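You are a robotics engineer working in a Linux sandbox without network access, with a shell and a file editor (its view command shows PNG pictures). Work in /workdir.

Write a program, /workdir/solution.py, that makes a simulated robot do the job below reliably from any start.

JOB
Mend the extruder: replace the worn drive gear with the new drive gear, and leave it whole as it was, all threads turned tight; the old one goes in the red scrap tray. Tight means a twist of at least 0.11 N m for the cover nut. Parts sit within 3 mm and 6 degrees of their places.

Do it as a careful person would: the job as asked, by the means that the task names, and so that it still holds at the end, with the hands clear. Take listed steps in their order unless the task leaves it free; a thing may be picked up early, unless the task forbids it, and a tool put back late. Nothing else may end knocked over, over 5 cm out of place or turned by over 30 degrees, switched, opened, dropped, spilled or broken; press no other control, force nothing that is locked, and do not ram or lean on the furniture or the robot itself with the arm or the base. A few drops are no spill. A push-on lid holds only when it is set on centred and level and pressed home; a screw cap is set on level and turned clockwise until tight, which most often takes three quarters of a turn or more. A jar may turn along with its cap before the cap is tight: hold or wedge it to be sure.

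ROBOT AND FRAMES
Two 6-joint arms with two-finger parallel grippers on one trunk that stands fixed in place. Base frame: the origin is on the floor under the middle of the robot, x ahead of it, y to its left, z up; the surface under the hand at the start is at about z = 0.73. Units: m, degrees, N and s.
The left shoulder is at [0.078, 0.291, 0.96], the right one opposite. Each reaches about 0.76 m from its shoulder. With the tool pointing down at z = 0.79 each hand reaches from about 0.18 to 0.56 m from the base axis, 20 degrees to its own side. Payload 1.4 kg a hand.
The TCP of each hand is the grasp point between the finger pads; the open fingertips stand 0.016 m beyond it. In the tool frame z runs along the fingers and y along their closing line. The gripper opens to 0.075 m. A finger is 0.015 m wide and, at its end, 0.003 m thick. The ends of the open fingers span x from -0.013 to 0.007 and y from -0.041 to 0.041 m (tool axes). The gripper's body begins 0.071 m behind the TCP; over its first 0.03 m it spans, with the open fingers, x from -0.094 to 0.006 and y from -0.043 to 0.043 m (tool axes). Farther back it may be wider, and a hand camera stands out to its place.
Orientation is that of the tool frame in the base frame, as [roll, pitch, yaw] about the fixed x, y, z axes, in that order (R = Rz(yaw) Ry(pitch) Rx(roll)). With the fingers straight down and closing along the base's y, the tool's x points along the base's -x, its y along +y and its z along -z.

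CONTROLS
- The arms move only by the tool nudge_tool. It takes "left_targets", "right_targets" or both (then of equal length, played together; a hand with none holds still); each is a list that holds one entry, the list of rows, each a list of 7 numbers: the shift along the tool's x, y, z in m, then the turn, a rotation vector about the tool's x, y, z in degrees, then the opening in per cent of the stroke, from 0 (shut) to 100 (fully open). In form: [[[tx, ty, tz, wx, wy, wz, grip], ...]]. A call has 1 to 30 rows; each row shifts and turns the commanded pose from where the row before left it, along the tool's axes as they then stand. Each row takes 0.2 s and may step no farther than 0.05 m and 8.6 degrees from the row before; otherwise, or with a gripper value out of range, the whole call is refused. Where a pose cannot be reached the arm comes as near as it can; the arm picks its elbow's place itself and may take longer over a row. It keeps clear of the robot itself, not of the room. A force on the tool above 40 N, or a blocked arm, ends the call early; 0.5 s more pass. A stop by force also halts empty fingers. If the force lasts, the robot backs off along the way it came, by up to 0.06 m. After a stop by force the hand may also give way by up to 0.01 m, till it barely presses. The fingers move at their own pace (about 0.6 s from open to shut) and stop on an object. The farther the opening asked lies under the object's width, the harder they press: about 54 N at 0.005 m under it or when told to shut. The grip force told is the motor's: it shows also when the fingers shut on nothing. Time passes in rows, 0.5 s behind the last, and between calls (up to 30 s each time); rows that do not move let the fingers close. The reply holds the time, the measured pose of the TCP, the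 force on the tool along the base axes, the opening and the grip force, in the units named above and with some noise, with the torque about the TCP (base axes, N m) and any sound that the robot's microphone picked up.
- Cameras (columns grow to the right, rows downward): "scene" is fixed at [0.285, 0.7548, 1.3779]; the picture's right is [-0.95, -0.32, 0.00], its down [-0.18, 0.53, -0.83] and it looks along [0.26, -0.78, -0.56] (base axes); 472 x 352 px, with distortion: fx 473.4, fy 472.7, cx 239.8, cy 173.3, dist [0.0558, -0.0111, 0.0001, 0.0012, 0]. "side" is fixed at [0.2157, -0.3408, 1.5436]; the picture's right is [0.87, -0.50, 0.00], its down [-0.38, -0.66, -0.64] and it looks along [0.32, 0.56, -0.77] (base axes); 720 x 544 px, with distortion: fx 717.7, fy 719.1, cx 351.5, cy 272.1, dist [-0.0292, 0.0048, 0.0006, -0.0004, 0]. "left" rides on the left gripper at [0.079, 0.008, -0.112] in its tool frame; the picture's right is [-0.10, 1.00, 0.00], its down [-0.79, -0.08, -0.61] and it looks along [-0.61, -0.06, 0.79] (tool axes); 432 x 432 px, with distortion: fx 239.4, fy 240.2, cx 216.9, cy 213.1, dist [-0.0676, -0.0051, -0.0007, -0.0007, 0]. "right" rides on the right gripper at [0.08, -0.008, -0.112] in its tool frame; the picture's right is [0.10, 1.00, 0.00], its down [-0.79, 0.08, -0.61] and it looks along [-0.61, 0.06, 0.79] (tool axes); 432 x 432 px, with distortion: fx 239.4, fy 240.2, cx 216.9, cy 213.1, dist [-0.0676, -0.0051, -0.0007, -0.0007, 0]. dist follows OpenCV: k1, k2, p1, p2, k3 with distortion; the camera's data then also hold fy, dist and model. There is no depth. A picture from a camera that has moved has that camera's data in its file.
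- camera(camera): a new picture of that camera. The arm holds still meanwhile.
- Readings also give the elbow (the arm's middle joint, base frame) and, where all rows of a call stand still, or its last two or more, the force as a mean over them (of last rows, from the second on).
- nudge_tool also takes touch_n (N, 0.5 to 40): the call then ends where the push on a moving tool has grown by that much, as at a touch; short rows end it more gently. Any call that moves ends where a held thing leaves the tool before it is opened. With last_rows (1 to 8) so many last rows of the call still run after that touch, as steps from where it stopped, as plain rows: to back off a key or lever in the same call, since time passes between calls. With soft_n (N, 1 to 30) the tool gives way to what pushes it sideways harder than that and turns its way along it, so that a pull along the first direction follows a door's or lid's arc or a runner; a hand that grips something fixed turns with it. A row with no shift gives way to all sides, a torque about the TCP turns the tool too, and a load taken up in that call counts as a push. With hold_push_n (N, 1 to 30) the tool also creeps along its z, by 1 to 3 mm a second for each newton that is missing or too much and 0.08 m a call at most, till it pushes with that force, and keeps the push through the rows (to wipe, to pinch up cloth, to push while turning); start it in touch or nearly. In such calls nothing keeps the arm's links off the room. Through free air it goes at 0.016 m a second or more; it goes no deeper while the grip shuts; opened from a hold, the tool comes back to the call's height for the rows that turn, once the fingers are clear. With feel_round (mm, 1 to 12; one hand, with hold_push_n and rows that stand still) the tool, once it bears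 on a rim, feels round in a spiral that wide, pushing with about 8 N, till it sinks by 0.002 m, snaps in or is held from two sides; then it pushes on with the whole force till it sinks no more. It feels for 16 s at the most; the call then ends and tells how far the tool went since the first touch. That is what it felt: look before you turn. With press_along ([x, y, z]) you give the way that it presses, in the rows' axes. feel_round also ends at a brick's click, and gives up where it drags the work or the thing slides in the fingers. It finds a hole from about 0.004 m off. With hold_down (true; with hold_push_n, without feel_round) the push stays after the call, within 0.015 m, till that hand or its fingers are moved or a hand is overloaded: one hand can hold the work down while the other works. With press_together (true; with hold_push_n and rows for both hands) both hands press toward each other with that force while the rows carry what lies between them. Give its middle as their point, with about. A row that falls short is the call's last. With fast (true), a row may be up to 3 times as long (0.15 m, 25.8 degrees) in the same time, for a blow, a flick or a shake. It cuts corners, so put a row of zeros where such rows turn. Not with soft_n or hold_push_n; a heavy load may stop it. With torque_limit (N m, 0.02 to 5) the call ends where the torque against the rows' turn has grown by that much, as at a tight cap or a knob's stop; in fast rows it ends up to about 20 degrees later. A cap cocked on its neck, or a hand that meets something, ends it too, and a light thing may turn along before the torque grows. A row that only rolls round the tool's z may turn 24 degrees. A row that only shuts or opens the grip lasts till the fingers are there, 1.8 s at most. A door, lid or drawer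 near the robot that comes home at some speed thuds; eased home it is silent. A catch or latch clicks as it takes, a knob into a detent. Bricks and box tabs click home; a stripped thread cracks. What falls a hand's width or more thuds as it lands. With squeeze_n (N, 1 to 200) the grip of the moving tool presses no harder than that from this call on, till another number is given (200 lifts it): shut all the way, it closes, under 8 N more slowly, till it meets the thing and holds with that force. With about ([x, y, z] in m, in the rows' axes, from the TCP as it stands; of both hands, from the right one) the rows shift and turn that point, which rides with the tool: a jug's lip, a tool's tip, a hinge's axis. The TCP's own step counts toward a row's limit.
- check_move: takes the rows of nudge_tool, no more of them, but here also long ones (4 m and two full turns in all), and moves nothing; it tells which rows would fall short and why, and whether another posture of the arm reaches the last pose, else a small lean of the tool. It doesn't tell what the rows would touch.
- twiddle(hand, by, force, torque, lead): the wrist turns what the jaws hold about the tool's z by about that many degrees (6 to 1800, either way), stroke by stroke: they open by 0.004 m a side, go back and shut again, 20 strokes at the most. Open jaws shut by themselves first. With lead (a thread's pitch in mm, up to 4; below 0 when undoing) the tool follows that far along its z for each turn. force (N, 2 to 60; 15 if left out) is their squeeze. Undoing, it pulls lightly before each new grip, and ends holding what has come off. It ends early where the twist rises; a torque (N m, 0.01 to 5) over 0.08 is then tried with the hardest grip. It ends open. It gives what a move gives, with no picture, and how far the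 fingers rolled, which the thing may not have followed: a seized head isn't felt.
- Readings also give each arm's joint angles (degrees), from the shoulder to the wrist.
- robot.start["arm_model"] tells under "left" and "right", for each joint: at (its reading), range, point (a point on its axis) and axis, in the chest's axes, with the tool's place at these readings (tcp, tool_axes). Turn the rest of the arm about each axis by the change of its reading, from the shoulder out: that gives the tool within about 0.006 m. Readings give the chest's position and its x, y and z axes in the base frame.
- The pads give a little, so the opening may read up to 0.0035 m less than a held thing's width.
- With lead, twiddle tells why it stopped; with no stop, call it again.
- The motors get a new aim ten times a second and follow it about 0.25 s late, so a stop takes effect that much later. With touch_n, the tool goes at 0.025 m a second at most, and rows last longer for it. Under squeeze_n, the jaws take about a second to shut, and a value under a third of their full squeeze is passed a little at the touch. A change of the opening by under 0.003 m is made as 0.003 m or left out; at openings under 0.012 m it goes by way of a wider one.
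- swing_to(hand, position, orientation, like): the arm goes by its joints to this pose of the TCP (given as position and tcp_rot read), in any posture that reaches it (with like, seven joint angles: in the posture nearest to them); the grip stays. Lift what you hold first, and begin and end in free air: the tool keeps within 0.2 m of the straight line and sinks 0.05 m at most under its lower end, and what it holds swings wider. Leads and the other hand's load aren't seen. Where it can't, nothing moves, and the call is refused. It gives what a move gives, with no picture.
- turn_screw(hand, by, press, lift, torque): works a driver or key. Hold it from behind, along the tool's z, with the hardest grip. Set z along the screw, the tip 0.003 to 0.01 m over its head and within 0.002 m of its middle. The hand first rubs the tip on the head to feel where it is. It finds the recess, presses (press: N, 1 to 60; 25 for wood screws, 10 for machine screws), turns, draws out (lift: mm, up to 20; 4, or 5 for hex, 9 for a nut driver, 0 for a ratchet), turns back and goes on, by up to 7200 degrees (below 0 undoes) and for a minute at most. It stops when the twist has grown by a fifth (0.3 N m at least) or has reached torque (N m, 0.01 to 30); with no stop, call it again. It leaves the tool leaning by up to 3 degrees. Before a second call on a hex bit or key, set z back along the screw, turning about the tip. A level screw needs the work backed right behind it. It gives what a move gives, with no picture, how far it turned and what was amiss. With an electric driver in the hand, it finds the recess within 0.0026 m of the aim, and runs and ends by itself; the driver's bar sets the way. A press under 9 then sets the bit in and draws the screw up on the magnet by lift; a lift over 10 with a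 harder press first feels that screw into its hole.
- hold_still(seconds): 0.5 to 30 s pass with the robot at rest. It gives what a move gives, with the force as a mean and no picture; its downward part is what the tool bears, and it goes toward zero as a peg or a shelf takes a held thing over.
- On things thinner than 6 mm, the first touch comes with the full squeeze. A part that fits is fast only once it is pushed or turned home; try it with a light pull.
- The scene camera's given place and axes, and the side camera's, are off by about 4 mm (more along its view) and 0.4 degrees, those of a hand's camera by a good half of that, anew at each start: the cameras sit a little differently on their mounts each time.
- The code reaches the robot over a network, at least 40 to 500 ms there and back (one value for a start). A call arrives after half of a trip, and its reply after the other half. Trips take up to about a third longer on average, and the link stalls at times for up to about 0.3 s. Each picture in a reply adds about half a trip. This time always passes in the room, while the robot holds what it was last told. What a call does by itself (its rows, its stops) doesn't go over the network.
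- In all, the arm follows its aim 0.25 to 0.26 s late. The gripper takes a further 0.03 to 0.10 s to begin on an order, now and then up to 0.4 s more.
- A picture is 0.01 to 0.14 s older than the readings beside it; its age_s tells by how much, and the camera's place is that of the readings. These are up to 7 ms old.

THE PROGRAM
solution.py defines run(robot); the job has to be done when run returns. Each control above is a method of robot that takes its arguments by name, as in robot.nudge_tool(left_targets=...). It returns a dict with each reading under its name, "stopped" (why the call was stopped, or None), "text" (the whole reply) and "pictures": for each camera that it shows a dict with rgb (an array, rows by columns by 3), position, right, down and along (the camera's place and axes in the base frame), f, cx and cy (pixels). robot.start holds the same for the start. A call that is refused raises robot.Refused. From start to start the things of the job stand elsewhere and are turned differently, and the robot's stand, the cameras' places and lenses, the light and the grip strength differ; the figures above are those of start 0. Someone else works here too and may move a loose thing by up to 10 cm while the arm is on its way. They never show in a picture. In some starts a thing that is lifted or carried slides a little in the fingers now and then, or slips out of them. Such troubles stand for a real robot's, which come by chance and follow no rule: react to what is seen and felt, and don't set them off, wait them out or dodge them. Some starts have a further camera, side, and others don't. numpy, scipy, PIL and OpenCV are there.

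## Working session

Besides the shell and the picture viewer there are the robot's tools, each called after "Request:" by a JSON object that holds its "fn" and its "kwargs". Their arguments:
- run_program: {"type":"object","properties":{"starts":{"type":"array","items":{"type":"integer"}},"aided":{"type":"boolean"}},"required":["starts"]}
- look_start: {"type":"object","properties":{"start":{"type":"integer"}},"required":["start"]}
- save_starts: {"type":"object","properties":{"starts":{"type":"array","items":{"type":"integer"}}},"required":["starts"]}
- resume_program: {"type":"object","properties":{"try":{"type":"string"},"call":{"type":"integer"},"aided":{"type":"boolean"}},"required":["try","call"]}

Start 0 reads:
clock: 0.0
left_position: [0.293, 0.1603, 0.9786]
left_tcp_rot: [-179.7, 0.0, -180.0]
left_ft_force: [-0.2, -0.1, -0.1]
left_moment: [0.0, 0.0, -0.01]
left_width: 0.075
left_gripper_force: 0.0
left_joint angles: [26.6, 8.2, 0.0, 96.1, 75.6, 89.7, 26.6]
left_elbow: [0.1111, 0.2741, 1.221]
right_position: [0.2607, -0.0808, 1.0033]
right_tcp_rot: [179.6, 0.0, -180.0]
right_ft_force: [-0.4, -0.7, -0.2]
right_moment: [0.01, 0.02, 0.02]
right_width: 0.075
right_gripper_force: 0.2
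right_joint angles: [41.8, 12.3, 0.0, 85.6, 81.7, 89.7, 41.7]
right_elbow: [0.1171, -0.249, 1.2181]
chest position: [-0.0, -0.0001, 0.9602]
chest axes: [[1.0, 0.0, 0.0], [0.0, 1.0, 0.0], [0.0, 0.0, 1.0]]
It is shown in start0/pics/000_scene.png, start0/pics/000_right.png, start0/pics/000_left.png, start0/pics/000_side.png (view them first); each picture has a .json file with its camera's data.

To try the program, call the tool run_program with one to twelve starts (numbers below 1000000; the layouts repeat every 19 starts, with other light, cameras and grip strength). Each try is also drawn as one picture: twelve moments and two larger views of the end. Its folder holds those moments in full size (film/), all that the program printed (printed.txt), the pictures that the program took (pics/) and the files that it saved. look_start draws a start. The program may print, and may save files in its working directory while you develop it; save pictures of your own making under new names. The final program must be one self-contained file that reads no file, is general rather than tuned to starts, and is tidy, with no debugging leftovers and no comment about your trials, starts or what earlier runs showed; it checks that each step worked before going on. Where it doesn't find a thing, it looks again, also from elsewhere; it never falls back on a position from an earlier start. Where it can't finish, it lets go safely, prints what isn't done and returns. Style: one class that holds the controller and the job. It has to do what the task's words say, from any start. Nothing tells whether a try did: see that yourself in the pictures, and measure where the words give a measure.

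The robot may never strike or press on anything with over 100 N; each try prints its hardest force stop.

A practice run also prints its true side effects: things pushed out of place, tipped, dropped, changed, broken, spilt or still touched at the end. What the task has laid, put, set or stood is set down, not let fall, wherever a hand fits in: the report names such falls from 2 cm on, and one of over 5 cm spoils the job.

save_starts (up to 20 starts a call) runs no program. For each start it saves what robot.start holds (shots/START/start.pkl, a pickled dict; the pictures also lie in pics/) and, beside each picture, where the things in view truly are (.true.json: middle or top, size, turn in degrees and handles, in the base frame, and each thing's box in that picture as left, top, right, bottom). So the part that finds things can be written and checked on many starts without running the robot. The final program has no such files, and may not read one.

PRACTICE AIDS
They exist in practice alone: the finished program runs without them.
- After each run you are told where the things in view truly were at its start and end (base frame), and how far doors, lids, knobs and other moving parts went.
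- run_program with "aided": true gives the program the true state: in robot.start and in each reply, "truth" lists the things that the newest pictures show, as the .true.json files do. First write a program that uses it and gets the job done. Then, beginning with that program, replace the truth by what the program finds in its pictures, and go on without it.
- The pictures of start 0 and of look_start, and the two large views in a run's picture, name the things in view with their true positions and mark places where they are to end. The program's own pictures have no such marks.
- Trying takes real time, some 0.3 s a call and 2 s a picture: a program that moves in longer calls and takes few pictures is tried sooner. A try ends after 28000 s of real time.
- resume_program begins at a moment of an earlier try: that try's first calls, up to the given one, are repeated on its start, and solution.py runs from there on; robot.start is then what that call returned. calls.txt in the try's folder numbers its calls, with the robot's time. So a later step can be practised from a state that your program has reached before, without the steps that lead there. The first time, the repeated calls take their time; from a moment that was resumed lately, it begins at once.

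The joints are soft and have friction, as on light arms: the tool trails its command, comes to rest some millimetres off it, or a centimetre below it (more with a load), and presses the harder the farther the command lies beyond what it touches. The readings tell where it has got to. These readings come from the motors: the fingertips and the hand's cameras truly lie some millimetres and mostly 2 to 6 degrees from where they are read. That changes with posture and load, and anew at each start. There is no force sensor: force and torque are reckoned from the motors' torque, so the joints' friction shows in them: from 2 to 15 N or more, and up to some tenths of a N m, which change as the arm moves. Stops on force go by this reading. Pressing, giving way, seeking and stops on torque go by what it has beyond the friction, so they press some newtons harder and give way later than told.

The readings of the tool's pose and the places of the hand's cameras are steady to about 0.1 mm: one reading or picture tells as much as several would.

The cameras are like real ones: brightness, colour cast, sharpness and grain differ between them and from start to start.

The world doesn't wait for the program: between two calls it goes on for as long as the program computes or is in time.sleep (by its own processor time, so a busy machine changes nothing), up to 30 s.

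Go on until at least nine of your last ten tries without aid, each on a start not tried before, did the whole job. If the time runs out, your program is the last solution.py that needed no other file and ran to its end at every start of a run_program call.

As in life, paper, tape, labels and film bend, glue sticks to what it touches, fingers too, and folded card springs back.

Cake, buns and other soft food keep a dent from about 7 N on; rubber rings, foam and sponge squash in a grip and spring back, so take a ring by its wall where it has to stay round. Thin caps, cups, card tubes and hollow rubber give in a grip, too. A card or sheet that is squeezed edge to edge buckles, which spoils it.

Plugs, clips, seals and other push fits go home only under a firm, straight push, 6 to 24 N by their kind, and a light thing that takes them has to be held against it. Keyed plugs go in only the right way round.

```bash
cd /workdir; ls -laR . | head -60; cat start0/pics/*.json; nproc; free -g; python3 -V; python3 -c "import cv2, scipy, numpy; print(cv2.__version__, scipy.__version__, numpy.__version__)"
```

```text
.:
total 16
drwxr-xr-x  4 agent agent 4096 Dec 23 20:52 .
drwxr-xr-x 22 root  root  4096 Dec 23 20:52 ..
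drwxr-xr-x  2 agent agent 4096 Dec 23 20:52 pics
drwxr-xr-x  3 agent agent 4096 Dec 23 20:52 start0

./pics:
total 8
drwxr-xr-x 2 agent agent 4096 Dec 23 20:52 .
drwxr-xr-x 4 agent agent 4096 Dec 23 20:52 ..

./start0:
total 12
drwxr-xr-x 3 agent agent 4096 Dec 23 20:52 .
drwxr-xr-x 4 agent agent 4096 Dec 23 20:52 ..
drwxr-xr-x 2 agent agent 4096 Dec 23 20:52 pics

./start0/pics:
total 1308
drwxr-xr-x 2 agent agent   4096 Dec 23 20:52 .
drwxr-xr-x 3 agent agent   4096 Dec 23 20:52 ..
-rw-r--r-- 1 agent agent    280 Jan  1  1970 000_left.json
-rw-r--r-- 1 agent agent 284430 Jan  1  1970 000_left.png
-rw-r--r-- 1 agent agent    279 Jan  1  1970 000_right.json
-rw-r--r-- 1 agent agent 229288 Jan  1  1970 000_right.png
-rw-r--r-- 1 agent agent    276 Jan  1  1970 000_scene.json
-rw-r--r-- 1 agent agent 264153 Jan  1  1970 000_scene.png
-rw-r--r-- 1 agent agent    277 Jan  1  1970 000_side.json
-rw-r--r-- 1 agent agent 529676 Jan  1  1970 000_side.png
{"position": [0.2138, 0.1685, 1.0905], "right": [0.0994, 0.9951, -0.0044], "down": [0.7876, -0.0759, 0.6115], "along": [0.608, -0.0642, -0.7913], "f": 239.4, "cx": 216.9, "cy": 213.1, "fy": 240.2, "dist": [-0.0676, -0.0051, -0.0007, -0.0007, 0], "model": "radial", "age_s": 0.032}{"position": [0.1808, -0.0892, 1.1152], "right": [-0.0969, 0.9952, 0.0082], "down": [0.7872, 0.0716, 0.6126], "along": [0.609, 0.0658, -0.7905], "f": 239.4, "cx": 216.9, "cy": 213.1, "fy": 240.2, "dist": [-0.0676, -0.0051, -0.0007, -0.0007, 0], "model": "radial", "age_s": 0.037}{"position": [0.285, 0.7548, 1.3779], "right": [-0.9475, -0.3198, 0.0], "down": [-0.1802, 0.5339, -0.8261], "along": [0.2642, -0.7827, -0.5635], "f": 473.4, "cx": 239.8, "cy": 173.3, "fy": 472.7, "dist": [0.0558, -0.0111, 0.0001, 0.0012, 0], "model": "radial", "age_s": 0.048}{"position":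 [0.2157, -0.3408, 1.5436], "right": [0.8652, -0.5014, 0.0], "down": [-0.3846, -0.6636, -0.6416], "along": [0.3217, 0.5551, -0.767], "f": 717.7, "cx": 351.5, "cy": 272.1, "fy": 719.1, "dist": [-0.0292, 0.0048, 0.0006, -0.0004, 0], "model": "radial", "age_s": 0.028}2
               total        used        free      shared  buff/cache   available
Mem:               3           0           3           0           0           3
Swap:              0           0           0
Python 3.13.15
4.12.0 1.16.1 2.3.5
```

View /workdir/start0/pics/000_scene.png

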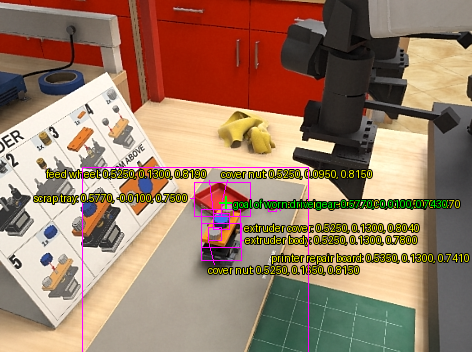

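View /workdir/start0/pics/000_side.png

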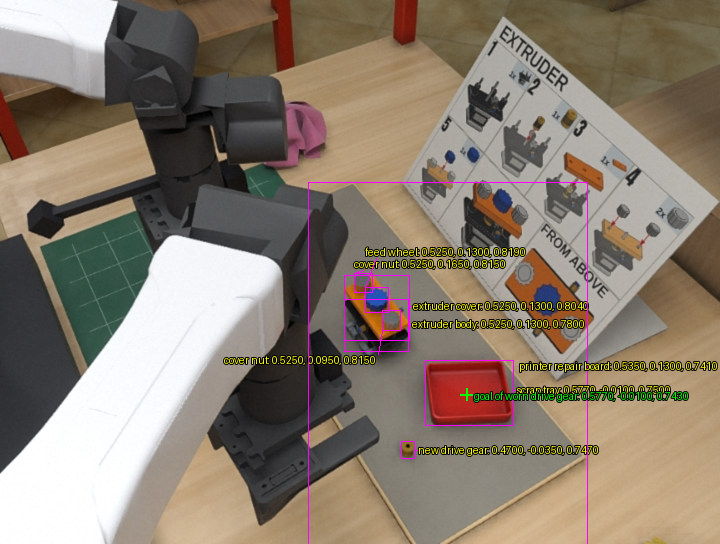

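View /workdir/start0/pics/000_left.png

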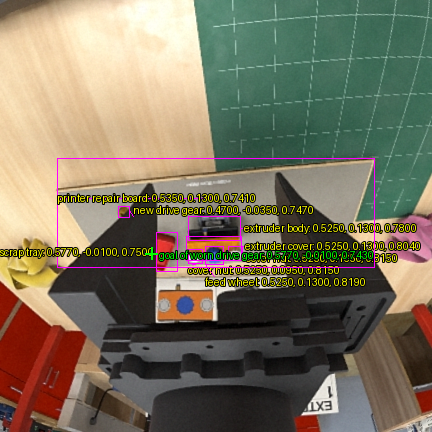

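View /workdir/start0/pics/000_right.png

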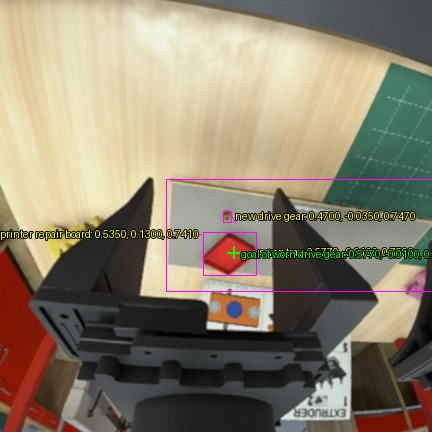

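Request:
{"fn": "save_starts", "kwargs": {"starts": [0,1,2,3,4,5,6,7,8,9,10,11,12,13,14,15,16,17,18]}}

```text
shots/0: start.pkl, pics/000_scene.true.json, pics/000_right.true.json, pics/000_left.true.json, pics/000_side.true.json
shots/1: start.pkl, pics/000_scene.true.json, pics/000_right.true.json, pics/000_left.true.json, pics/000_side.true.json
shots/2: start.pkl, pics/000_scene.true.json, pics/000_right.true.json, pics/000_left.true.json, pics/000_side.true.json
shots/3: start.pkl, pics/000_scene.true.json, pics/000_right.true.json, pics/000_left.true.json, pics/000_side.true.json
shots/4: start.pkl, pics/000_scene.true.json, pics/000_right.true.json, pics/000_left.true.json, pics/000_side.true.json
shots/5: start.pkl, pics/000_scene.true.json, pics/000_right.true.json, pics/000_left.true.json, pics/000_side.true.json
shots/6: start.pkl, pics/000_scene.true.json, pics/000_right.true.json, pics/000_left.true.json, pics/000_side.true.json
shots/7: start.pkl, pics/000_scene.true.json, pics/000_right.true.json, pics/000_left.true.json, pics/000_side.true.json
shots/8: start.pkl, pics/000_scene.true.json, pics/000_right.true.json, pics/000_left.true.json, pics/000_side.true.json
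shots/9: start.pkl, pics/000_scene.true.json, pics/000_right.true.json, pics/000_left.true.json, pics/000_side.true.json
shots/10: start.pkl, pics/000_scene.true.json, pics/000_right.true.json, pics/000_left.true.json, pics/000_side.true.json
shots/11: start.pkl, pics/000_scene.true.json, pics/000_right.true.json, pics/000_left.true.json, pics/000_side.true.json
shots/12: start.pkl, pics/000_scene.true.json, pics/000_right.true.json, pics/000_left.true.json, pics/000_side.true.json
shots/13: start.pkl, pics/000_scene.true.json, pics/000_right.true.json, pics/000_left.true.json, pics/000_side.true.json
shots/14: start.pkl, pics/000_scene.true.json, pics/000_right.true.json, pics/000_left.true.json, pics/000_side.true.json
shots/15: start.pkl, pics/000_scene.true.json, pics/000_right.true.json, pics/000_left.true.json, pics/000_side.true.json
shots/16: start.pkl, pics/000_scene.true.json, pics/000_right.true.json, pics/000_left.true.json, pics/000_side.true.json
shots/17: start.pkl, pics/000_scene.true.json, pics/000_right.true.json, pics/000_left.true.json, pics/000_side.true.json
shots/18: start.pkl, pics/000_scene.true.json, pics/000_right.true.json, pics/000_left.true.json, pics/000_side.true.json
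```

```bash
cd /workdir; ls shots shots/0 shots/0/pics; cat shots/0/pics/*side*.true.json; python3 -c "
import pickle
d=pickle.load(open('shots/0/start.pkl','rb'))
for k,v in d.items():
    if k!='pictures': print(k,':',v)
"
```

```text
shots:
0
1
10
11
12
13
14
15
16
17
18
2
3
4
5
6
7
8
9

shots/0:
pics
start.pkl

shots/0/pics:
000_left.json
000_left.png
000_left.true.json
000_right.json
000_right.png
000_right.true.json
000_scene.json
000_scene.png
000_scene.true.json
000_side.json
000_side.png
000_side.true.json
{"time_s": 0.0, "things": [{"name": "new drive gear", "centre": [0.47, -0.035, 0.747], "size": [0.015, 0.015, 0.016], "yaw": -105.0, "tilt": 0, "foot_top_z": [0.739, 0.755], "box": [401, 441, 414, 458]}, {"name": "extruder cover", "centre": [0.525, 0.13, 0.804], "size": [0.09, 0.044, 0.008], "yaw": -90.0, "tilt": 0, "foot_top_z": [0.8, 0.808], "box": [344, 275, 409, 340]}, {"name": "cover nut", "centre": [0.525, 0.165, 0.815], "size": [0.023, 0.023, 0.014], "yaw": -90.0, "tilt": 0, "foot_top_z": [0.808, 0.822], "box": [354, 273, 372, 292]}, {"name": "cover nut", "centre": [0.525, 0.095, 0.815], "size": [0.023, 0.023, 0.014], "yaw": -90.0, "tilt": 0, "foot_top_z": [0.808, 0.822], "box": [382, 310, 400, 330]}, {"name": "feed wheel", "centre": [0.525, 0.13, 0.819], "size": [0.03, 0.03, 0.013], "yaw": -90.0, "tilt": 0, "foot_top_z": [0.812, 0.825], "box": [365, 287, 388, 312]}, {"name": "red scrap tray", "top": [0.577, -0.01, 0.743], "size": [0.09, 0.07], "yaw": 153.0}, {"name": "extruder body", "centre": [0.525, 0.13, 0.78], "size": [0.09, 0.066, 0.083], "yaw": -90.0, "tilt": 0, "foot_top_z": [0.739, 0.822], "box": [344, 299, 408, 351]}, {"name": "printer repair board", "centre": [0.535, 0.13, 0.741], "size": [0.56, 0.24, 0.023], "yaw": -90.0, "tilt": 0, "foot_top_z":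 [0.73, 0.753], "box": [308, 182, 587, 556]}, {"name": "scrap tray", "centre": [0.577, -0.01, 0.75], "size": [0.1, 0.08, 0.022], "yaw": 153.0, "tilt": 0, "foot_top_z": [0.739, 0.761], "box": [425, 360, 513, 425]}]}stopped : None
text : clock: 0.0
left_position: [0.293, 0.1603, 0.9786]
left_tcp_rot: [-179.7, 0.0, -180.0]
left_ft_force: [-0.2, -0.1, -0.1]
left_moment: [0.0, 0.0, -0.01]
left_width: 0.075
left_gripper_force: 0.0
left_joint angles: [26.6, 8.2, 0.0, 96.1, 75.6, 89.7, 26.6]
left_elbow: [0.1111, 0.2741, 1.221]
right_position: [0.2607, -0.0808, 1.0033]
right_tcp_rot: [179.6, 0.0, -180.0]
right_ft_force: [-0.4, -0.7, -0.2]
right_moment: [0.01, 0.02, 0.02]
right_width: 0.075
right_gripper_force: 0.2
right_joint angles: [41.8, 12.3, 0.0, 85.6, 81.7, 89.7, 41.7]
right_elbow: [0.1171, -0.249, 1.2181]
chest position: [-0.0, -0.0001, 0.9602]
chest axes: [[1.0, 0.0, 0.0], [0.0, 1.0, 0.0], [0.0, 0.0, 1.0]]
clock : 0.0
left_position : [0.293, 0.1603, 0.9786]
left_tcp_rot : [-179.7, 0.0, -180.0]
left_ft_force : [-0.2, -0.1, -0.1]
left_moment : [0.0, 0.0, -0.01]
left_width : 0.075
left_gripper_force : 0.0
left_joint angles : [26.6, 8.2, 0.0, 96.1, 75.6, 89.7, 26.6]
left_elbow : [0.1111, 0.2741, 1.221]
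right_position : [0.2607, -0.0808, 1.0033]
right_tcp_rot : [179.6, 0.0, -180.0]
right_ft_force : [-0.4, -0.7, -0.2]
right_moment : [0.01, 0.02, 0.02]
right_width : 0.075
right_gripper_force : 0.2
right_joint angles : [41.8, 12.3, 0.0, 85.6, 81.7, 89.7, 41.7]
right_elbow : [0.1171, -0.249, 1.2181]
chest position : [-0.0, -0.0001, 0.9602]
chest axes : [[1.0, 0.0, 0.0], [0.0, 1.0, 0.0], [0.0, 0.0, 1.0]]
arm_model : {'left': {'at': [26.62, 8.18, 0.0, 96.12, 75.59, 89.74, 26.58], 'range': [[-148.0, 173.0], [-88.0, 118.0], [0.0, 0.0], [2.0, 175.0], [-88.0, 88.0], [2.0, 178.0], [-118.0, 118.0]], 'point': [[0.06, 0.3, -0.0409], [0.0779, 0.291, 0.0], [0.0779, 0.291, 0.0], [0.1114, 0.2742, 0.2613], [0.3369, 0.1612, 0.259], [0.3724, 0.1434, 0.185], [0.3371, 0.161, 0.1497]], 'axis': [[0.0, 0.0, -1.0], [0.448, 0.894, 0.0], [0.0, 0.0, 0.0], [0.448, 0.894, 0.0], [0.448, 0.894, 0.0], [0.894, -0.448, 0.002], [0.0003, 0.0049, 1.0]], 'slides': [False, False, False, False, False, False, False], 'tcp': [0.293, 0.1603, 0.0187], 'tool_axes': [[-1.0, 0.0007, 0.0003], [0.0007, 1.0, -0.0049], [-0.0003, -0.0049, -1.0]]}, 'right': {'at': [41.76, 12.29, 0.0, 85.64, 81.75, 89.7, 41.72], 'range': [[-148.0, 173.0], [-88.0, 118.0], [0.0, 0.0], [2.0, 175.0], [-88.0, 88.0], [2.0, 178.0], [-118.0, 118.0]], 'point': [[0.06, -0.3, -0.0409], [0.0749, -0.2867, 0.0], [0.0749, -0.2867, 0.0], [0.1168, -0.2492, 0.258], [0.304, -0.0821, 0.2836], [0.3338, -0.0556, 0.2098], [0.3044, -0.0816, 0.1743]], 'axis': [[0.0, 0.0, 1.0], [-0.666, 0.746, 0.0], [0.0, 0.0, 0.0], [-0.666, 0.746, 0.0], [-0.666, 0.746, 0.0], [-0.746, -0.666, -0.0056], [0.0007, 0.0076, -1.0]], 'slides': [False, False, False, False, False, False, False], 'tcp': [0.2605, -0.0806, 0.0433], 'tool_axes': [[-1.0, -0.0006, -0.0007], [-0.0006, 1.0, 0.0076], [0.0007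, 0.0076, -1.0]]}}
```

```bash
cd /workdir; python3 -c "
import json,glob
for s in range(19):
    T={}
    for c in ['side','scene','left','right']:
        try: d=json.load(open(f'shots/{s}/pics/000_{c}.true.json'))
        except: print('no',c); continue
        for t in d['things']:
            T.setdefault(t['name']+(str(t.get('centre')) if t['name']=='cover nut' else ''),[t,[]])[1].append(c)
    print('start',s)
    for k,(t,c) in sorted(T.items()):
        print('   ',t['name'],t.get('centre',t.get('top')),t['size'],t['yaw'],''.join(x[:2]+' ' for x in c))
"
python3 -c "
from PIL import Image
im=Image.open('shots/0/pics/000_side.png').crop((300,0,720,480)); im.resize((im.width*3,im.height*3),Image.LANCZOS).save('/tmp/a.png')
"
```

```text
start 0
    cover nut [0.525, 0.095, 0.815] [0.023, 0.023, 0.014] -90.0 si sc le ri 
    cover nut [0.525, 0.165, 0.815] [0.023, 0.023, 0.014] -90.0 si sc le ri 
    extruder body [0.525, 0.13, 0.78] [0.09, 0.066, 0.083] -90.0 si sc le ri 
    extruder cover [0.525, 0.13, 0.804] [0.09, 0.044, 0.008] -90.0 si sc le ri 
    feed wheel [0.525, 0.13, 0.819] [0.03, 0.03, 0.013] -90.0 si sc le ri 
    new drive gear [0.47, -0.035, 0.747] [0.015, 0.015, 0.016] -105.0 si sc le ri 
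    printer repair board [0.535, 0.13, 0.741] [0.56, 0.24, 0.023] -90.0 si sc le ri 
    red scrap tray [0.577, -0.01, 0.743] [0.09, 0.07] 153.0 si sc le ri 
    scrap tray [0.577, -0.01, 0.75] [0.1, 0.08, 0.022] 153.0 si sc le ri 
start 1
    cover nut [0.525, 0.145, 0.815] [0.023, 0.023, 0.014] -90.0 si sc le ri 
    cover nut [0.525, 0.215, 0.815] [0.023, 0.023, 0.014] -90.0 si sc le ri 
    extruder body [0.525, 0.18, 0.78] [0.09, 0.066, 0.083] -90.0 si sc le ri 
    extruder cover [0.525, 0.18, 0.804] [0.09, 0.044, 0.008] -90.0 si sc le ri 
    feed wheel [0.525, 0.18, 0.819] [0.03, 0.03, 0.013] -90.0 si sc le ri 
    new drive gear [0.443, -0.023, 0.747] [0.015, 0.015, 0.016] 61.0 si sc le ri 
    printer repair board [0.535, 0.18, 0.741] [0.56, 0.24, 0.023] -90.0 si sc le ri 
    red scrap tray [0.548, 0.059, 0.743] [0.09, 0.07] 156.0 si sc le ri 
    scrap tray [0.548, 0.059, 0.75] [0.1, 0.08, 0.022] 156.0 si sc le ri 
start 2
    cover nut [0.525, 0.145, 0.815] [0.023, 0.023, 0.014] -90.0 si sc le ri 
    cover nut [0.525, 0.215, 0.815] [0.023, 0.023, 0.014] -90.0 si sc le ri 
    extruder body [0.525, 0.18, 0.78] [0.09, 0.066, 0.083] -90.0 si sc le ri 
    extruder cover [0.525, 0.18, 0.804] [0.09, 0.044, 0.008] -90.0 si sc le ri 
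    feed wheel [0.525, 0.18, 0.819] [0.03, 0.03, 0.013] -90.0 si sc le ri 
    new drive gear [0.468, 0.091, 0.747] [0.015, 0.015, 0.016] -175.0 si sc le ri 
    printer repair board [0.535, 0.18, 0.741] [0.56, 0.24, 0.023] -90.0 si sc le ri 
    red scrap tray [0.546, 0.044, 0.743] [0.09, 0.07] -175.0 si sc le ri 
    scrap tray [0.546, 0.044, 0.75] [0.1, 0.08, 0.022] -175.0 si sc le ri 
start 3
    cover nut [0.525, 0.045, 0.815] [0.023, 0.023, 0.014] -90.0 si sc le ri 
    cover nut [0.525, 0.115, 0.815] [0.023, 0.023, 0.014] -90.0 si sc le ri 
    extruder body [0.525, 0.08, 0.78] [0.09, 0.066, 0.083] -90.0 si sc le ri 
    extruder cover [0.525, 0.08, 0.804] [0.09, 0.044, 0.008] -90.0 si sc le ri 
    feed wheel [0.525, 0.08, 0.819] [0.03, 0.03, 0.013] -90.0 si sc le ri 
    new drive gear [0.462, 0.046, 0.747] [0.015, 0.015, 0.016] 175.0 si sc le ri 
    printer repair board [0.535, 0.08, 0.741] [0.56, 0.24, 0.023] -90.0 si sc le ri 
    red scrap tray [0.559, -0.099, 0.743] [0.09, 0.07] 21.0 si sc le ri 
    scrap tray [0.559, -0.099, 0.75] [0.1, 0.08, 0.022] 21.0 si sc le ri 
start 4
    cover nut [0.525, 0.045, 0.815] [0.023, 0.023, 0.014] -90.0 si sc le ri 
    cover nut [0.525, 0.115, 0.815] [0.023, 0.023, 0.014] -90.0 si sc le ri 
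    extruder body [0.525, 0.08, 0.78] [0.09, 0.066, 0.083] -90.0 si sc le ri 
    extruder cover [0.525, 0.08, 0.804] [0.09, 0.044, 0.008] -90.0 si sc le ri 
    feed wheel [0.525, 0.08, 0.819] [0.03, 0.03, 0.013] -90.0 si sc le ri 
    new drive gear [0.396, 0.028, 0.737] [0.015, 0.015, 0.016] -93.0 si sc le ri 
    printer repair board [0.535, 0.08, 0.741] [0.56, 0.24, 0.023] -90.0 si sc le ri 
    red scrap tray [0.595, -0.041, 0.743] [0.09, 0.07] -101.0 si sc le ri 
    scrap tray [0.595, -0.041, 0.75] [0.1, 0.08, 0.022] -101.0 si sc le ri 
start 5
    cover nut [0.525, 0.145, 0.815] [0.023, 0.023, 0.014] -90.0 si sc le ri 
    cover nut [0.525, 0.215, 0.815] [0.023, 0.023, 0.014] -90.0 si sc le ri 
    extruder body [0.525, 0.18, 0.78] [0.09, 0.066, 0.083] -90.0 si sc le ri 
    extruder cover [0.525, 0.18, 0.804] [0.09, 0.044, 0.008] -90.0 si sc le ri 
    feed wheel [0.525, 0.18, 0.819] [0.03, 0.03, 0.013] -90.0 si sc le ri 
    new drive gear [0.425, 0.019, 0.747] [0.015, 0.015, 0.016] -55.0 si sc le ri 
    printer repair board [0.535, 0.18, 0.741] [0.56, 0.24, 0.023] -90.0 si sc le ri 
    red scrap tray [0.575, -0.02, 0.743] [0.09, 0.07] -90.0 si sc le ri 
    scrap tray [0.575, -0.02, 0.75] [0.1, 0.08, 0.022] -90.0 si sc le ri 
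start 6
    cover nut [0.525, 0.045, 0.815] [0.023, 0.023, 0.014] -90.0 si sc le ri 
    cover nut [0.525, 0.115, 0.815] [0.023, 0.023, 0.014] -90.0 si sc le ri 
    extruder body [0.525, 0.08, 0.78] [0.09, 0.066, 0.083] -90.0 si sc le ri 
    extruder cover [0.525, 0.08, 0.804] [0.09, 0.044, 0.008] -90.0 si sc le ri 
    feed wheel [0.525, 0.08, 0.819] [0.03, 0.03, 0.013] -90.0 si sc le ri 
    new drive gear [0.395, 0.014, 0.737] [0.015, 0.015, 0.016] 88.0 si sc le ri 
    printer repair board [0.535, 0.08, 0.741] [0.56, 0.24, 0.023] -90.0 si sc le ri 
    red scrap tray [0.575, -0.12, 0.743] [0.09, 0.07] -90.0 si sc le ri 
    scrap tray [0.575, -0.12, 0.75] [0.1, 0.08, 0.022] -90.0 si sc le ri 
start 7
    cover nut [0.525, 0.095, 0.815] [0.023, 0.023, 0.014] -90.0 si sc le ri 
    cover nut [0.525, 0.165, 0.815] [0.023, 0.023, 0.014] -90.0 si sc le ri 
    extruder body [0.525, 0.13, 0.78] [0.09, 0.066, 0.083] -90.0 si sc le ri 
    extruder cover [0.525, 0.13, 0.804] [0.09, 0.044, 0.008] -90.0 si sc le ri 
    feed wheel [0.525, 0.13, 0.819] [0.03, 0.03, 0.013] -90.0 si sc le ri 
    new drive gear [0.455, 0.189, 0.747] [0.015, 0.015, 0.016] -66.0 si sc le ri 
    printer repair board [0.535, 0.13, 0.741] [0.56, 0.24, 0.023] -90.0 si sc le ri 
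    red scrap tray [0.572, 0.005, 0.743] [0.09, 0.07] -117.0 si sc le ri 
    scrap tray [0.572, 0.005, 0.75] [0.1, 0.08, 0.022] -117.0 si sc le ri 
start 8
    cover nut [0.525, 0.045, 0.815] [0.023, 0.023, 0.014] -90.0 si sc le ri 
    cover nut [0.525, 0.115, 0.815] [0.023, 0.023, 0.014] -90.0 si sc le ri 
    extruder body [0.525, 0.08, 0.78] [0.09, 0.066, 0.083] -90.0 si sc le ri 
    extruder cover [0.525, 0.08, 0.804] [0.09, 0.044, 0.008] -90.0 si sc le ri 
    feed wheel [0.525, 0.08, 0.819] [0.03, 0.03, 0.013] -90.0 si sc le ri 
    new drive gear [0.46, 0.022, 0.747] [0.015, 0.015, 0.016] -28.0 si sc le ri 
    printer repair board [0.535, 0.08, 0.741] [0.56, 0.24, 0.023] -90.0 si sc le ri 
    red scrap tray [0.573, -0.078, 0.743] [0.09, 0.07] -132.0 si sc le ri 
    scrap tray [0.573, -0.078, 0.75] [0.1, 0.08, 0.022] -132.0 si sc le ri 
start 9
    cover nut [0.525, 0.045, 0.815] [0.023, 0.023, 0.014] -90.0 si sc le ri 
    cover nut [0.525, 0.115, 0.815] [0.023, 0.023, 0.014] -90.0 si sc le ri 
    extruder body [0.525, 0.08, 0.78] [0.09, 0.066, 0.083] -90.0 si sc le ri 
    extruder cover [0.525, 0.08, 0.804] [0.09, 0.044, 0.008] -90.0 si sc le ri 
    feed wheel [0.525, 0.08, 0.819] [0.03, 0.03, 0.013] -90.0 si sc le ri 
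    new drive gear [0.442, 0.116, 0.747] [0.015, 0.015, 0.016] -62.0 si sc le ri 
    printer repair board [0.535, 0.08, 0.741] [0.56, 0.24, 0.023] -90.0 si sc le ri 
    red scrap tray [0.566, -0.066, 0.743] [0.09, 0.07] -105.0 si sc le ri 
    scrap tray [0.566, -0.066, 0.75] [0.1, 0.08, 0.022] -105.0 si sc le ri 
start 10
    cover nut [0.525, 0.095, 0.815] [0.023, 0.023, 0.014] -90.0 si sc le ri 
    cover nut [0.525, 0.165, 0.815] [0.023, 0.023, 0.014] -90.0 si sc le ri 
    extruder body [0.525, 0.13, 0.78] [0.09, 0.066, 0.083] -90.0 si sc le ri 
    extruder cover [0.525, 0.13, 0.804] [0.09, 0.044, 0.008] -90.0 si sc le ri 
    feed wheel [0.525, 0.13, 0.819] [0.03, 0.03, 0.013] -90.0 si sc le ri 
    new drive gear [0.442, 0.021, 0.747] [0.015, 0.015, 0.016] 6.0 si sc le ri 
    printer repair board [0.535, 0.13, 0.741] [0.56, 0.24, 0.023] -90.0 si sc le ri 
    red scrap tray [0.567, -0.039, 0.743] [0.09, 0.07] -170.0 si sc le ri 
    scrap tray [0.567, -0.039, 0.75] [0.1, 0.08, 0.022] -170.0 si sc le ri 
start 11
    cover nut [0.525, 0.095, 0.815] [0.023, 0.023, 0.014] -90.0 si sc le ri 
    cover nut [0.525, 0.165, 0.815] [0.023, 0.023, 0.014] -90.0 si sc le ri 
    extruder body [0.525, 0.13, 0.78] [0.09, 0.066, 0.083] -90.0 si sc le ri 
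    extruder cover [0.525, 0.13, 0.804] [0.09, 0.044, 0.008] -90.0 si sc le ri 
    feed wheel [0.525, 0.13, 0.819] [0.03, 0.03, 0.013] -90.0 si sc le ri 
    new drive gear [0.524, 0.016, 0.747] [0.015, 0.015, 0.016] -32.0 si sc le ri 
    printer repair board [0.535, 0.13, 0.741] [0.56, 0.24, 0.023] -90.0 si sc le ri 
    red scrap tray [0.575, -0.07, 0.743] [0.09, 0.07] -90.0 si sc le ri 
    scrap tray [0.575, -0.07, 0.75] [0.1, 0.08, 0.022] -90.0 si sc le ri 
start 12
    cover nut [0.525, 0.045, 0.815] [0.023, 0.023, 0.014] -90.0 si sc le ri 
    cover nut [0.525, 0.115, 0.815] [0.023, 0.023, 0.014] -90.0 si sc le ri 
    extruder body [0.525, 0.08, 0.78] [0.09, 0.066, 0.083] -90.0 si sc le ri 
    extruder cover [0.525, 0.08, 0.804] [0.09, 0.044, 0.008] -90.0 si sc le ri 
    feed wheel [0.525, 0.08, 0.819] [0.03, 0.03, 0.013] -90.0 si sc le ri 
    new drive gear [0.401, -0.012, 0.737] [0.015, 0.015, 0.016] -90.0 si sc le ri 
    printer repair board [0.535, 0.08, 0.741] [0.56, 0.24, 0.023] -90.0 si sc le ri 
    red scrap tray [0.575, -0.12, 0.743] [0.09, 0.07] -90.0 si sc le ri 
    scrap tray [0.575, -0.12, 0.75] [0.1, 0.08, 0.022] -90.0 si sc le ri 
start 13
    cover nut [0.525, 0.045, 0.815] [0.023, 0.023, 0.014] -90.0 si sc le ri 
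    cover nut [0.525, 0.115, 0.815] [0.023, 0.023, 0.014] -90.0 si sc le ri 
    extruder body [0.525, 0.08, 0.78] [0.09, 0.066, 0.083] -90.0 si sc le ri 
    extruder cover [0.525, 0.08, 0.804] [0.09, 0.044, 0.008] -90.0 si sc le ri 
    feed wheel [0.525, 0.08, 0.819] [0.03, 0.03, 0.013] -90.0 si sc le ri 
    new drive gear [0.426, 0.114, 0.747] [0.015, 0.015, 0.016] 77.0 si sc le ri 
    printer repair board [0.535, 0.08, 0.741] [0.56, 0.24, 0.023] -90.0 si sc le ri 
    red scrap tray [0.554, -0.097, 0.743] [0.09, 0.07] -166.0 si sc le ri 
    scrap tray [0.554, -0.097, 0.75] [0.1, 0.08, 0.022] -166.0 si sc le ri 
start 14
    cover nut [0.525, 0.045, 0.815] [0.023, 0.023, 0.014] -90.0 si sc le ri 
    cover nut [0.525, 0.115, 0.815] [0.023, 0.023, 0.014] -90.0 si sc le ri 
    extruder body [0.525, 0.08, 0.78] [0.09, 0.066, 0.083] -90.0 si sc le ri 
    extruder cover [0.525, 0.08, 0.804] [0.09, 0.044, 0.008] -90.0 si sc le ri 
    feed wheel [0.525, 0.08, 0.819] [0.03, 0.03, 0.013] -90.0 si sc le ri 
    new drive gear [0.52, 0.204, 0.747] [0.015, 0.015, 0.016] 34.0 si sc le ri 
    printer repair board [0.535, 0.08, 0.741] [0.56, 0.24, 0.023] -90.0 si sc le ri 
    red scrap tray [0.551, -0.104, 0.743] [0.09, 0.07] -32.0 si sc le ri 
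    scrap tray [0.551, -0.104, 0.75] [0.1, 0.08, 0.022] -32.0 si sc le ri 
start 15
    cover nut [0.525, 0.045, 0.815] [0.023, 0.023, 0.014] -90.0 si sc le ri 
    cover nut [0.525, 0.115, 0.815] [0.023, 0.023, 0.014] -90.0 si sc le ri 
    extruder body [0.525, 0.08, 0.78] [0.09, 0.066, 0.083] -90.0 si sc le ri 
    extruder cover [0.525, 0.08, 0.804] [0.09, 0.044, 0.008] -90.0 si sc le ri 
    feed wheel [0.525, 0.08, 0.819] [0.03, 0.03, 0.013] -90.0 si sc le ri 
    new drive gear [0.438, 0.077, 0.747] [0.015, 0.015, 0.016] 162.0 si sc le ri 
    printer repair board [0.535, 0.08, 0.741] [0.56, 0.24, 0.023] -90.0 si sc le ri 
    red scrap tray [0.57, -0.067, 0.743] [0.09, 0.07] 121.0 si sc le ri 
    scrap tray [0.57, -0.067, 0.75] [0.1, 0.08, 0.022] 121.0 si sc le ri 
start 16
    cover nut [0.525, 0.045, 0.815] [0.023, 0.023, 0.014] -90.0 si sc le ri 
    cover nut [0.525, 0.115, 0.815] [0.023, 0.023, 0.014] -90.0 si sc le ri 
    extruder body [0.525, 0.08, 0.78] [0.09, 0.066, 0.083] -90.0 si sc le ri 
    extruder cover [0.525, 0.08, 0.804] [0.09, 0.044, 0.008] -90.0 si sc le ri 
    feed wheel [0.525, 0.08, 0.819] [0.03, 0.03, 0.013] -90.0 si sc le ri 
    new drive gear [0.437, -0.138, 0.747] [0.015, 0.015, 0.016] -118.0 si sc le ri 
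    printer repair board [0.535, 0.08, 0.741] [0.56, 0.24, 0.023] -90.0 si sc le ri 
    red scrap tray [0.575, -0.12, 0.743] [0.09, 0.07] -90.0 si sc le ri 
    scrap tray [0.575, -0.12, 0.75] [0.1, 0.08, 0.022] -90.0 si sc le ri 
start 17
    cover nut [0.525, 0.045, 0.815] [0.023, 0.023, 0.014] -90.0 si sc le ri 
    cover nut [0.525, 0.115, 0.815] [0.023, 0.023, 0.014] -90.0 si sc le ri 
    extruder body [0.525, 0.08, 0.78] [0.09, 0.066, 0.083] -90.0 si sc le ri 
    extruder cover [0.525, 0.08, 0.804] [0.09, 0.044, 0.008] -90.0 si sc le ri 
    feed wheel [0.525, 0.08, 0.819] [0.03, 0.03, 0.013] -90.0 si sc le ri 
    new drive gear [0.426, 0.0, 0.747] [0.015, 0.015, 0.016] -109.0 si sc le ri 
    printer repair board [0.535, 0.08, 0.741] [0.56, 0.24, 0.023] -90.0 si sc le ri 
    red scrap tray [0.575, -0.12, 0.743] [0.09, 0.07] -90.0 si sc le ri 
    scrap tray [0.575, -0.12, 0.75] [0.1, 0.08, 0.022] -90.0 si sc le ri 
start 18
    cover nut [0.525, 0.045, 0.815] [0.023, 0.023, 0.014] -90.0 si sc le ri 
    cover nut [0.525, 0.115, 0.815] [0.023, 0.023, 0.014] -90.0 si sc le ri 
    extruder body [0.525, 0.08, 0.78] [0.09, 0.066, 0.083] -90.0 si sc le ri 
    extruder cover [0.525, 0.08, 0.804] [0.09, 0.044, 0.008] -90.0 si sc le ri 
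    feed wheel [0.525, 0.08, 0.819] [0.03, 0.03, 0.013] -90.0 si sc le ri 
    new drive gear [0.441, -0.117, 0.747] [0.015, 0.015, 0.016] 177.0 si sc le ri 
    printer repair board [0.535, 0.08, 0.741] [0.56, 0.24, 0.023] -90.0 si sc le ri 
    red scrap tray [0.543, -0.065, 0.743] [0.09, 0.07] -121.0 si sc le ri 
    scrap tray [0.543, -0.065, 0.75] [0.1, 0.08, 0.022] -121.0 si sc le ri 
```

View /tmp/a.png

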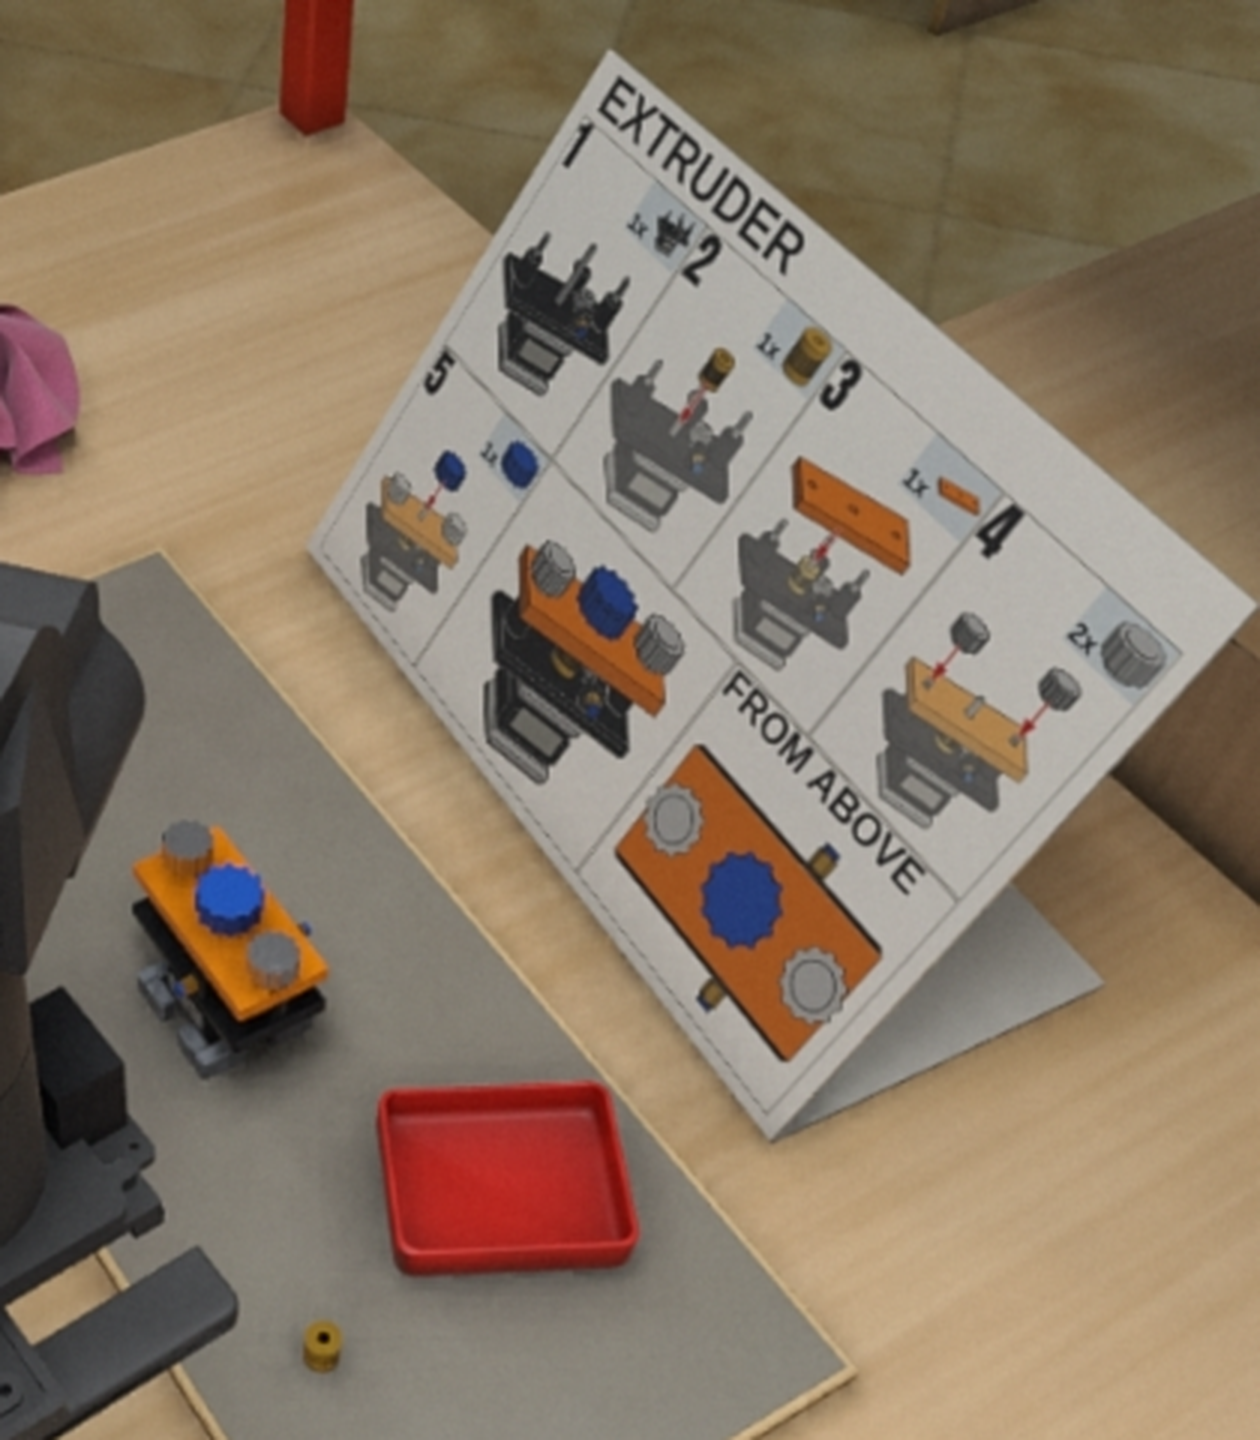

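```bash
cd /workdir; cat > /workdir/mont.py <<'E'
import sys
from PIL import Image, ImageDraw
def mont(files,out,cols=4,size=None,labels=None):
    ims=[Image.open(f).convert('RGB') if isinstance(f,str) else f for f in files]
    if size: ims=[i.resize(size,Image.LANCZOS) for i in ims]
    w=max(i.width for i in ims);h=max(i.height for i in ims)
    M=Image.new('RGB',(w*cols,h*((len(ims)+cols-1)//cols)))
    d=ImageDraw.Draw(M)
    for k,i in enumerate(ims):
        M.paste(i,((k%cols)*w,(k//cols)*h))
        if labels: d.text(((k%cols)*w+3,(k//cols)*h+3),str(labels[k]),fill=(255,255,0),stroke_width=1,stroke_fill=(0,0,0))
    M.save(out)
E
python3 -c "
from mont import mont
mont([f'shots/{s}/pics/000_scene.png' for s in range(1,13)],'/tmp/a.png',4,labels=range(1,13))
mont([f'shots/{s}/pics/000_side.png' for s in range(1,13)],'/tmp/b.png',4,(480,362),labels=range(1,13))
mont([f'shots/{s}/pics/000_left.png' for s in range(1,13)],'/tmp/c.png',4,labels=range(1,13))
import pickle
for s in range(19):
    d=pickle.load(open(f'shots/{s}/start.pkl','rb'))
    print(s,d['left_position'],d['left_tcp_rot'],d['right_position'],d['chest position'],{k:(v['rgb'].shape[:2],v['position'] if k in('scene','side') else '',v['f']) for k,v in d['pictures'].items()})
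"
```

```text
0 [0.293, 0.1603, 0.9786] [-179.7, 0.0, -180.0] [0.2607, -0.0808, 1.0033] [-0.0, -0.0001, 0.9602] {'scene': ((352, 472), array([0.285 , 0.7548, 1.3779]), 473.4), 'right': ((432, 432), '', 239.4), 'left': ((432, 432), '', 239.4), 'side': ((544, 720), array([ 0.2157, -0.3408,  1.5436]), 717.7)}
1 [0.3208, 0.2295, 0.9783] [-179.4, 0.0, -180.0] [0.2674, -0.0593, 0.9782] [-0.0, -0.0001, 0.9602] {'scene': ((352, 472), array([ 0.1794, -0.6702,  1.7133]), 473.4), 'right': ((432, 432), '', 239.4), 'left': ((432, 432), '', 239.4), 'side': ((544, 720), array([0.1456, 0.7094, 1.3031]), 717.7)}
2 [0.3119, 0.2411, 0.9789] [-179.4, 0.1, 180.0] [0.273, -0.0245, 0.978] [-0.0002, 0.0002, 0.9601] {'scene': ((352, 472), array([ 0.3204, -0.3515,  1.507 ]), 473.4), 'right': ((432, 432), '', 239.4), 'left': ((432, 432), '', 239.4), 'side': ((544, 720), array([0.2378, 0.6037, 1.5071]), 717.7)}
3 [0.3268, 0.2225, 0.9784] [179.8, 0.1, -180.0] [0.3126, -0.1208, 0.9782] [-0.0001, 0.0, 0.96] {'scene': ((352, 472), array([0.2872, 0.7233, 1.3307]), 473.4), 'right': ((432, 432), '', 239.4), 'left': ((432, 432), '', 239.4), 'side': ((544, 720), array([ 0.3665, -0.4876,  1.5138]), 717.7)}
4 [0.3032, 0.1368, 0.9788] [-179.5, -0.1, 179.8] [0.3125, -0.1185, 0.9789] [-0.0001, -0.0001, 0.9602] {'scene': ((352, 472), array([0.1213, 0.6245, 1.3961]), 473.4), 'right': ((432, 432), '', 239.4), 'left': ((432, 432), '', 239.4), 'side': ((544, 720), array([ 0.1368, -0.849 ,  1.5834]), 717.7)}
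5 [0.3283, 0.2224, 1.0017] [179.9, 0.4, -179.9] [0.2714, -0.0398, 0.9779] [0.0001, -0.0, 0.9602] {'scene': ((352, 472), array([ 0.0279, -0.7678,  1.5419]), 473.4), 'right': ((432, 432), '', 239.4), 'left': ((432, 432), '', 239.4), 'side': ((544, 720), array([0.1948, 0.8204, 1.361 ]), 675.3)}
6 [0.2819, 0.182, 0.9994] [179.6, 0.2, -179.9] [0.2674, -0.062, 0.9785] [0.0, -0.0, 0.96] {'scene': ((352, 472), array([ 0.2481, -0.5142,  1.5101]), 473.4), 'right': ((432, 432), '', 239.4), 'left': ((432, 432), '', 239.4), 'side': ((544, 720), array([0.2439, 0.5252, 1.5101]), 717.7)}
7 [0.3266, 0.222, 0.9789] [-179.6, 0.2, -179.9] [0.2738, -0.0224, 0.9779] [-0.0, 0.0002, 0.9601] {'scene': ((352, 472), array([0.2232, 0.6103, 1.5743]), 473.4), 'right': ((432, 432), '', 239.4), 'left': ((432, 432), '', 239.4), 'side': ((544, 720), array([ 0.234 , -0.4716,  1.3831]), 717.7)}
8 [0.2904, 0.1641, 1.027] [-179.8, -0.2, -180.0] [0.3116, -0.1205, 0.9788] [0.0001, -0.0001, 0.9599] {'scene': ((352, 472), array([0.2689, 0.557 , 1.4929]), 473.4), 'right': ((432, 432), '', 239.4), 'left': ((432, 432), '', 239.4), 'side': ((544, 720), array([ 0.3243, -0.1581,  1.6869]), 717.7)}
9 [0.3433, 0.1991, 0.9783] [179.9, 0.6, -179.9] [0.2699, -0.0483, 0.9789] [-0.0001, 0.0001, 0.9599] {'scene': ((352, 472), array([ 0.2483, -0.5663,  1.3571]), 473.4), 'right': ((432, 432), '', 239.4), 'left': ((432, 432), '', 239.4), 'side': ((544, 720), array([0.6306, 0.7468, 1.357 ]), 664.0)}
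10 [0.3305, 0.219, 0.9783] [179.6, 0.2, -180.0] [0.262, -0.0754, 0.9786] [-0.0001, 0.0001, 0.96] {'scene': ((352, 472), array([ 0.3263, -0.4487,  1.4819]), 473.4), 'right': ((432, 432), '', 239.4), 'left': ((432, 432), '', 239.4), 'side': ((544, 720), array([0.367 , 0.9633, 1.6479]), 717.7)}
11 [0.313, 0.2418, 1.0184] [179.5, -0.1, 180.0] [0.2654, -0.0695, 0.9788] [0.0002, -0.0, 0.96] {'scene': ((352, 472), array([0.3202, 0.5473, 1.5418]), 473.4), 'right': ((432, 432), '', 239.4), 'left': ((432, 432), '', 239.4), 'side': ((544, 720), array([ 0.0544, -0.8191,  1.4771]), 717.7)}
12 [0.3083, 0.1265, 0.979] [-179.2, 0.1, 179.8] [0.2527, -0.0955, 1.0275] [-0.0001, -0.0001, 0.96] {'scene': ((352, 472), array([0.477 , 0.7416, 1.3946]), 469.7), 'right': ((432, 432), '', 239.4), 'left': ((432, 432), '', 239.4), 'side': ((544, 720), array([ 0.3589, -0.1864,  1.728 ]), 717.7)}
13 [0.3003, 0.1456, 1.0011] [-179.6, 0.0, -179.9] [0.3129, -0.1195, 0.9784] [-0.0002, -0.0001, 0.9598] {'scene': ((352, 472), array([0.2075, 0.5421, 1.4678]), 473.4), 'right': ((432, 432), '', 239.4), 'left': ((432, 432), '', 239.4), 'side': ((544, 720), array([ 0.0792, -0.9251,  1.4713]), 717.7)}
14 [0.3434, 0.1976, 0.9784] [179.8, 0.3, -180.0] [0.2637, -0.0748, 0.9787] [-0.0, -0.0001, 0.9599] {'scene': ((352, 472), array([ 0.2416, -0.52  ,  1.4162]), 464.2), 'right': ((432, 432), '', 239.4), 'left': ((432, 432), '', 239.4), 'side': ((544, 720), array([0.1726, 0.8081, 1.6815]), 717.7)}
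15 [0.3267, 0.2206, 0.9788] [-179.5, 0.0, 180.0] [0.3105, -0.1221, 0.9784] [0.0, -0.0, 0.96] {'scene': ((352, 472), array([0.6533, 0.5   , 1.5745]), 473.4), 'right': ((432, 432), '', 239.4), 'left': ((432, 432), '', 239.4), 'side': ((544, 720), array([ 0.2953, -0.4344,  1.5638]), 717.7)}
16 [0.3064, 0.1312, 0.9785] [-179.6, 0.0, 179.9] [0.3145, -0.1161, 0.9785] [0.0001, 0.0, 0.9602] {'scene': ((352, 472), array([ 0.4473, -0.4879,  1.5502]), 444.7), 'right': ((432, 432), '', 239.4), 'left': ((432, 432), '', 239.4), 'side': ((544, 720), array([0.6869, 0.4481, 1.5501]), 632.8)}
17 [0.3022, 0.1459, 1.0035] [179.9, 0.5, 180.0] [0.3042, -0.1284, 0.9786] [0.0001, 0.0001, 0.9601] {'scene': ((352, 472), array([ 0.2776, -0.5379,  1.4679]), 473.4), 'right': ((432, 432), '', 239.4), 'left': ((432, 432), '', 239.4), 'side': ((544, 720), array([0.1681, 0.5426, 1.4679]), 717.7)}
18 [0.2963, 0.1554, 1.0016] [179.8, 0.3, 179.9] [0.2648, -0.0696, 0.9786] [-0.0001, -0.0001, 0.9599] {'scene': ((352, 472), array([ 0.2067, -0.568 ,  1.3774]), 473.4), 'right': ((432, 432), '', 239.4), 'left': ((432, 432), '', 239.4), 'side': ((544, 720), array([0.1842, 0.6494, 1.3775]), 705.7)}
```

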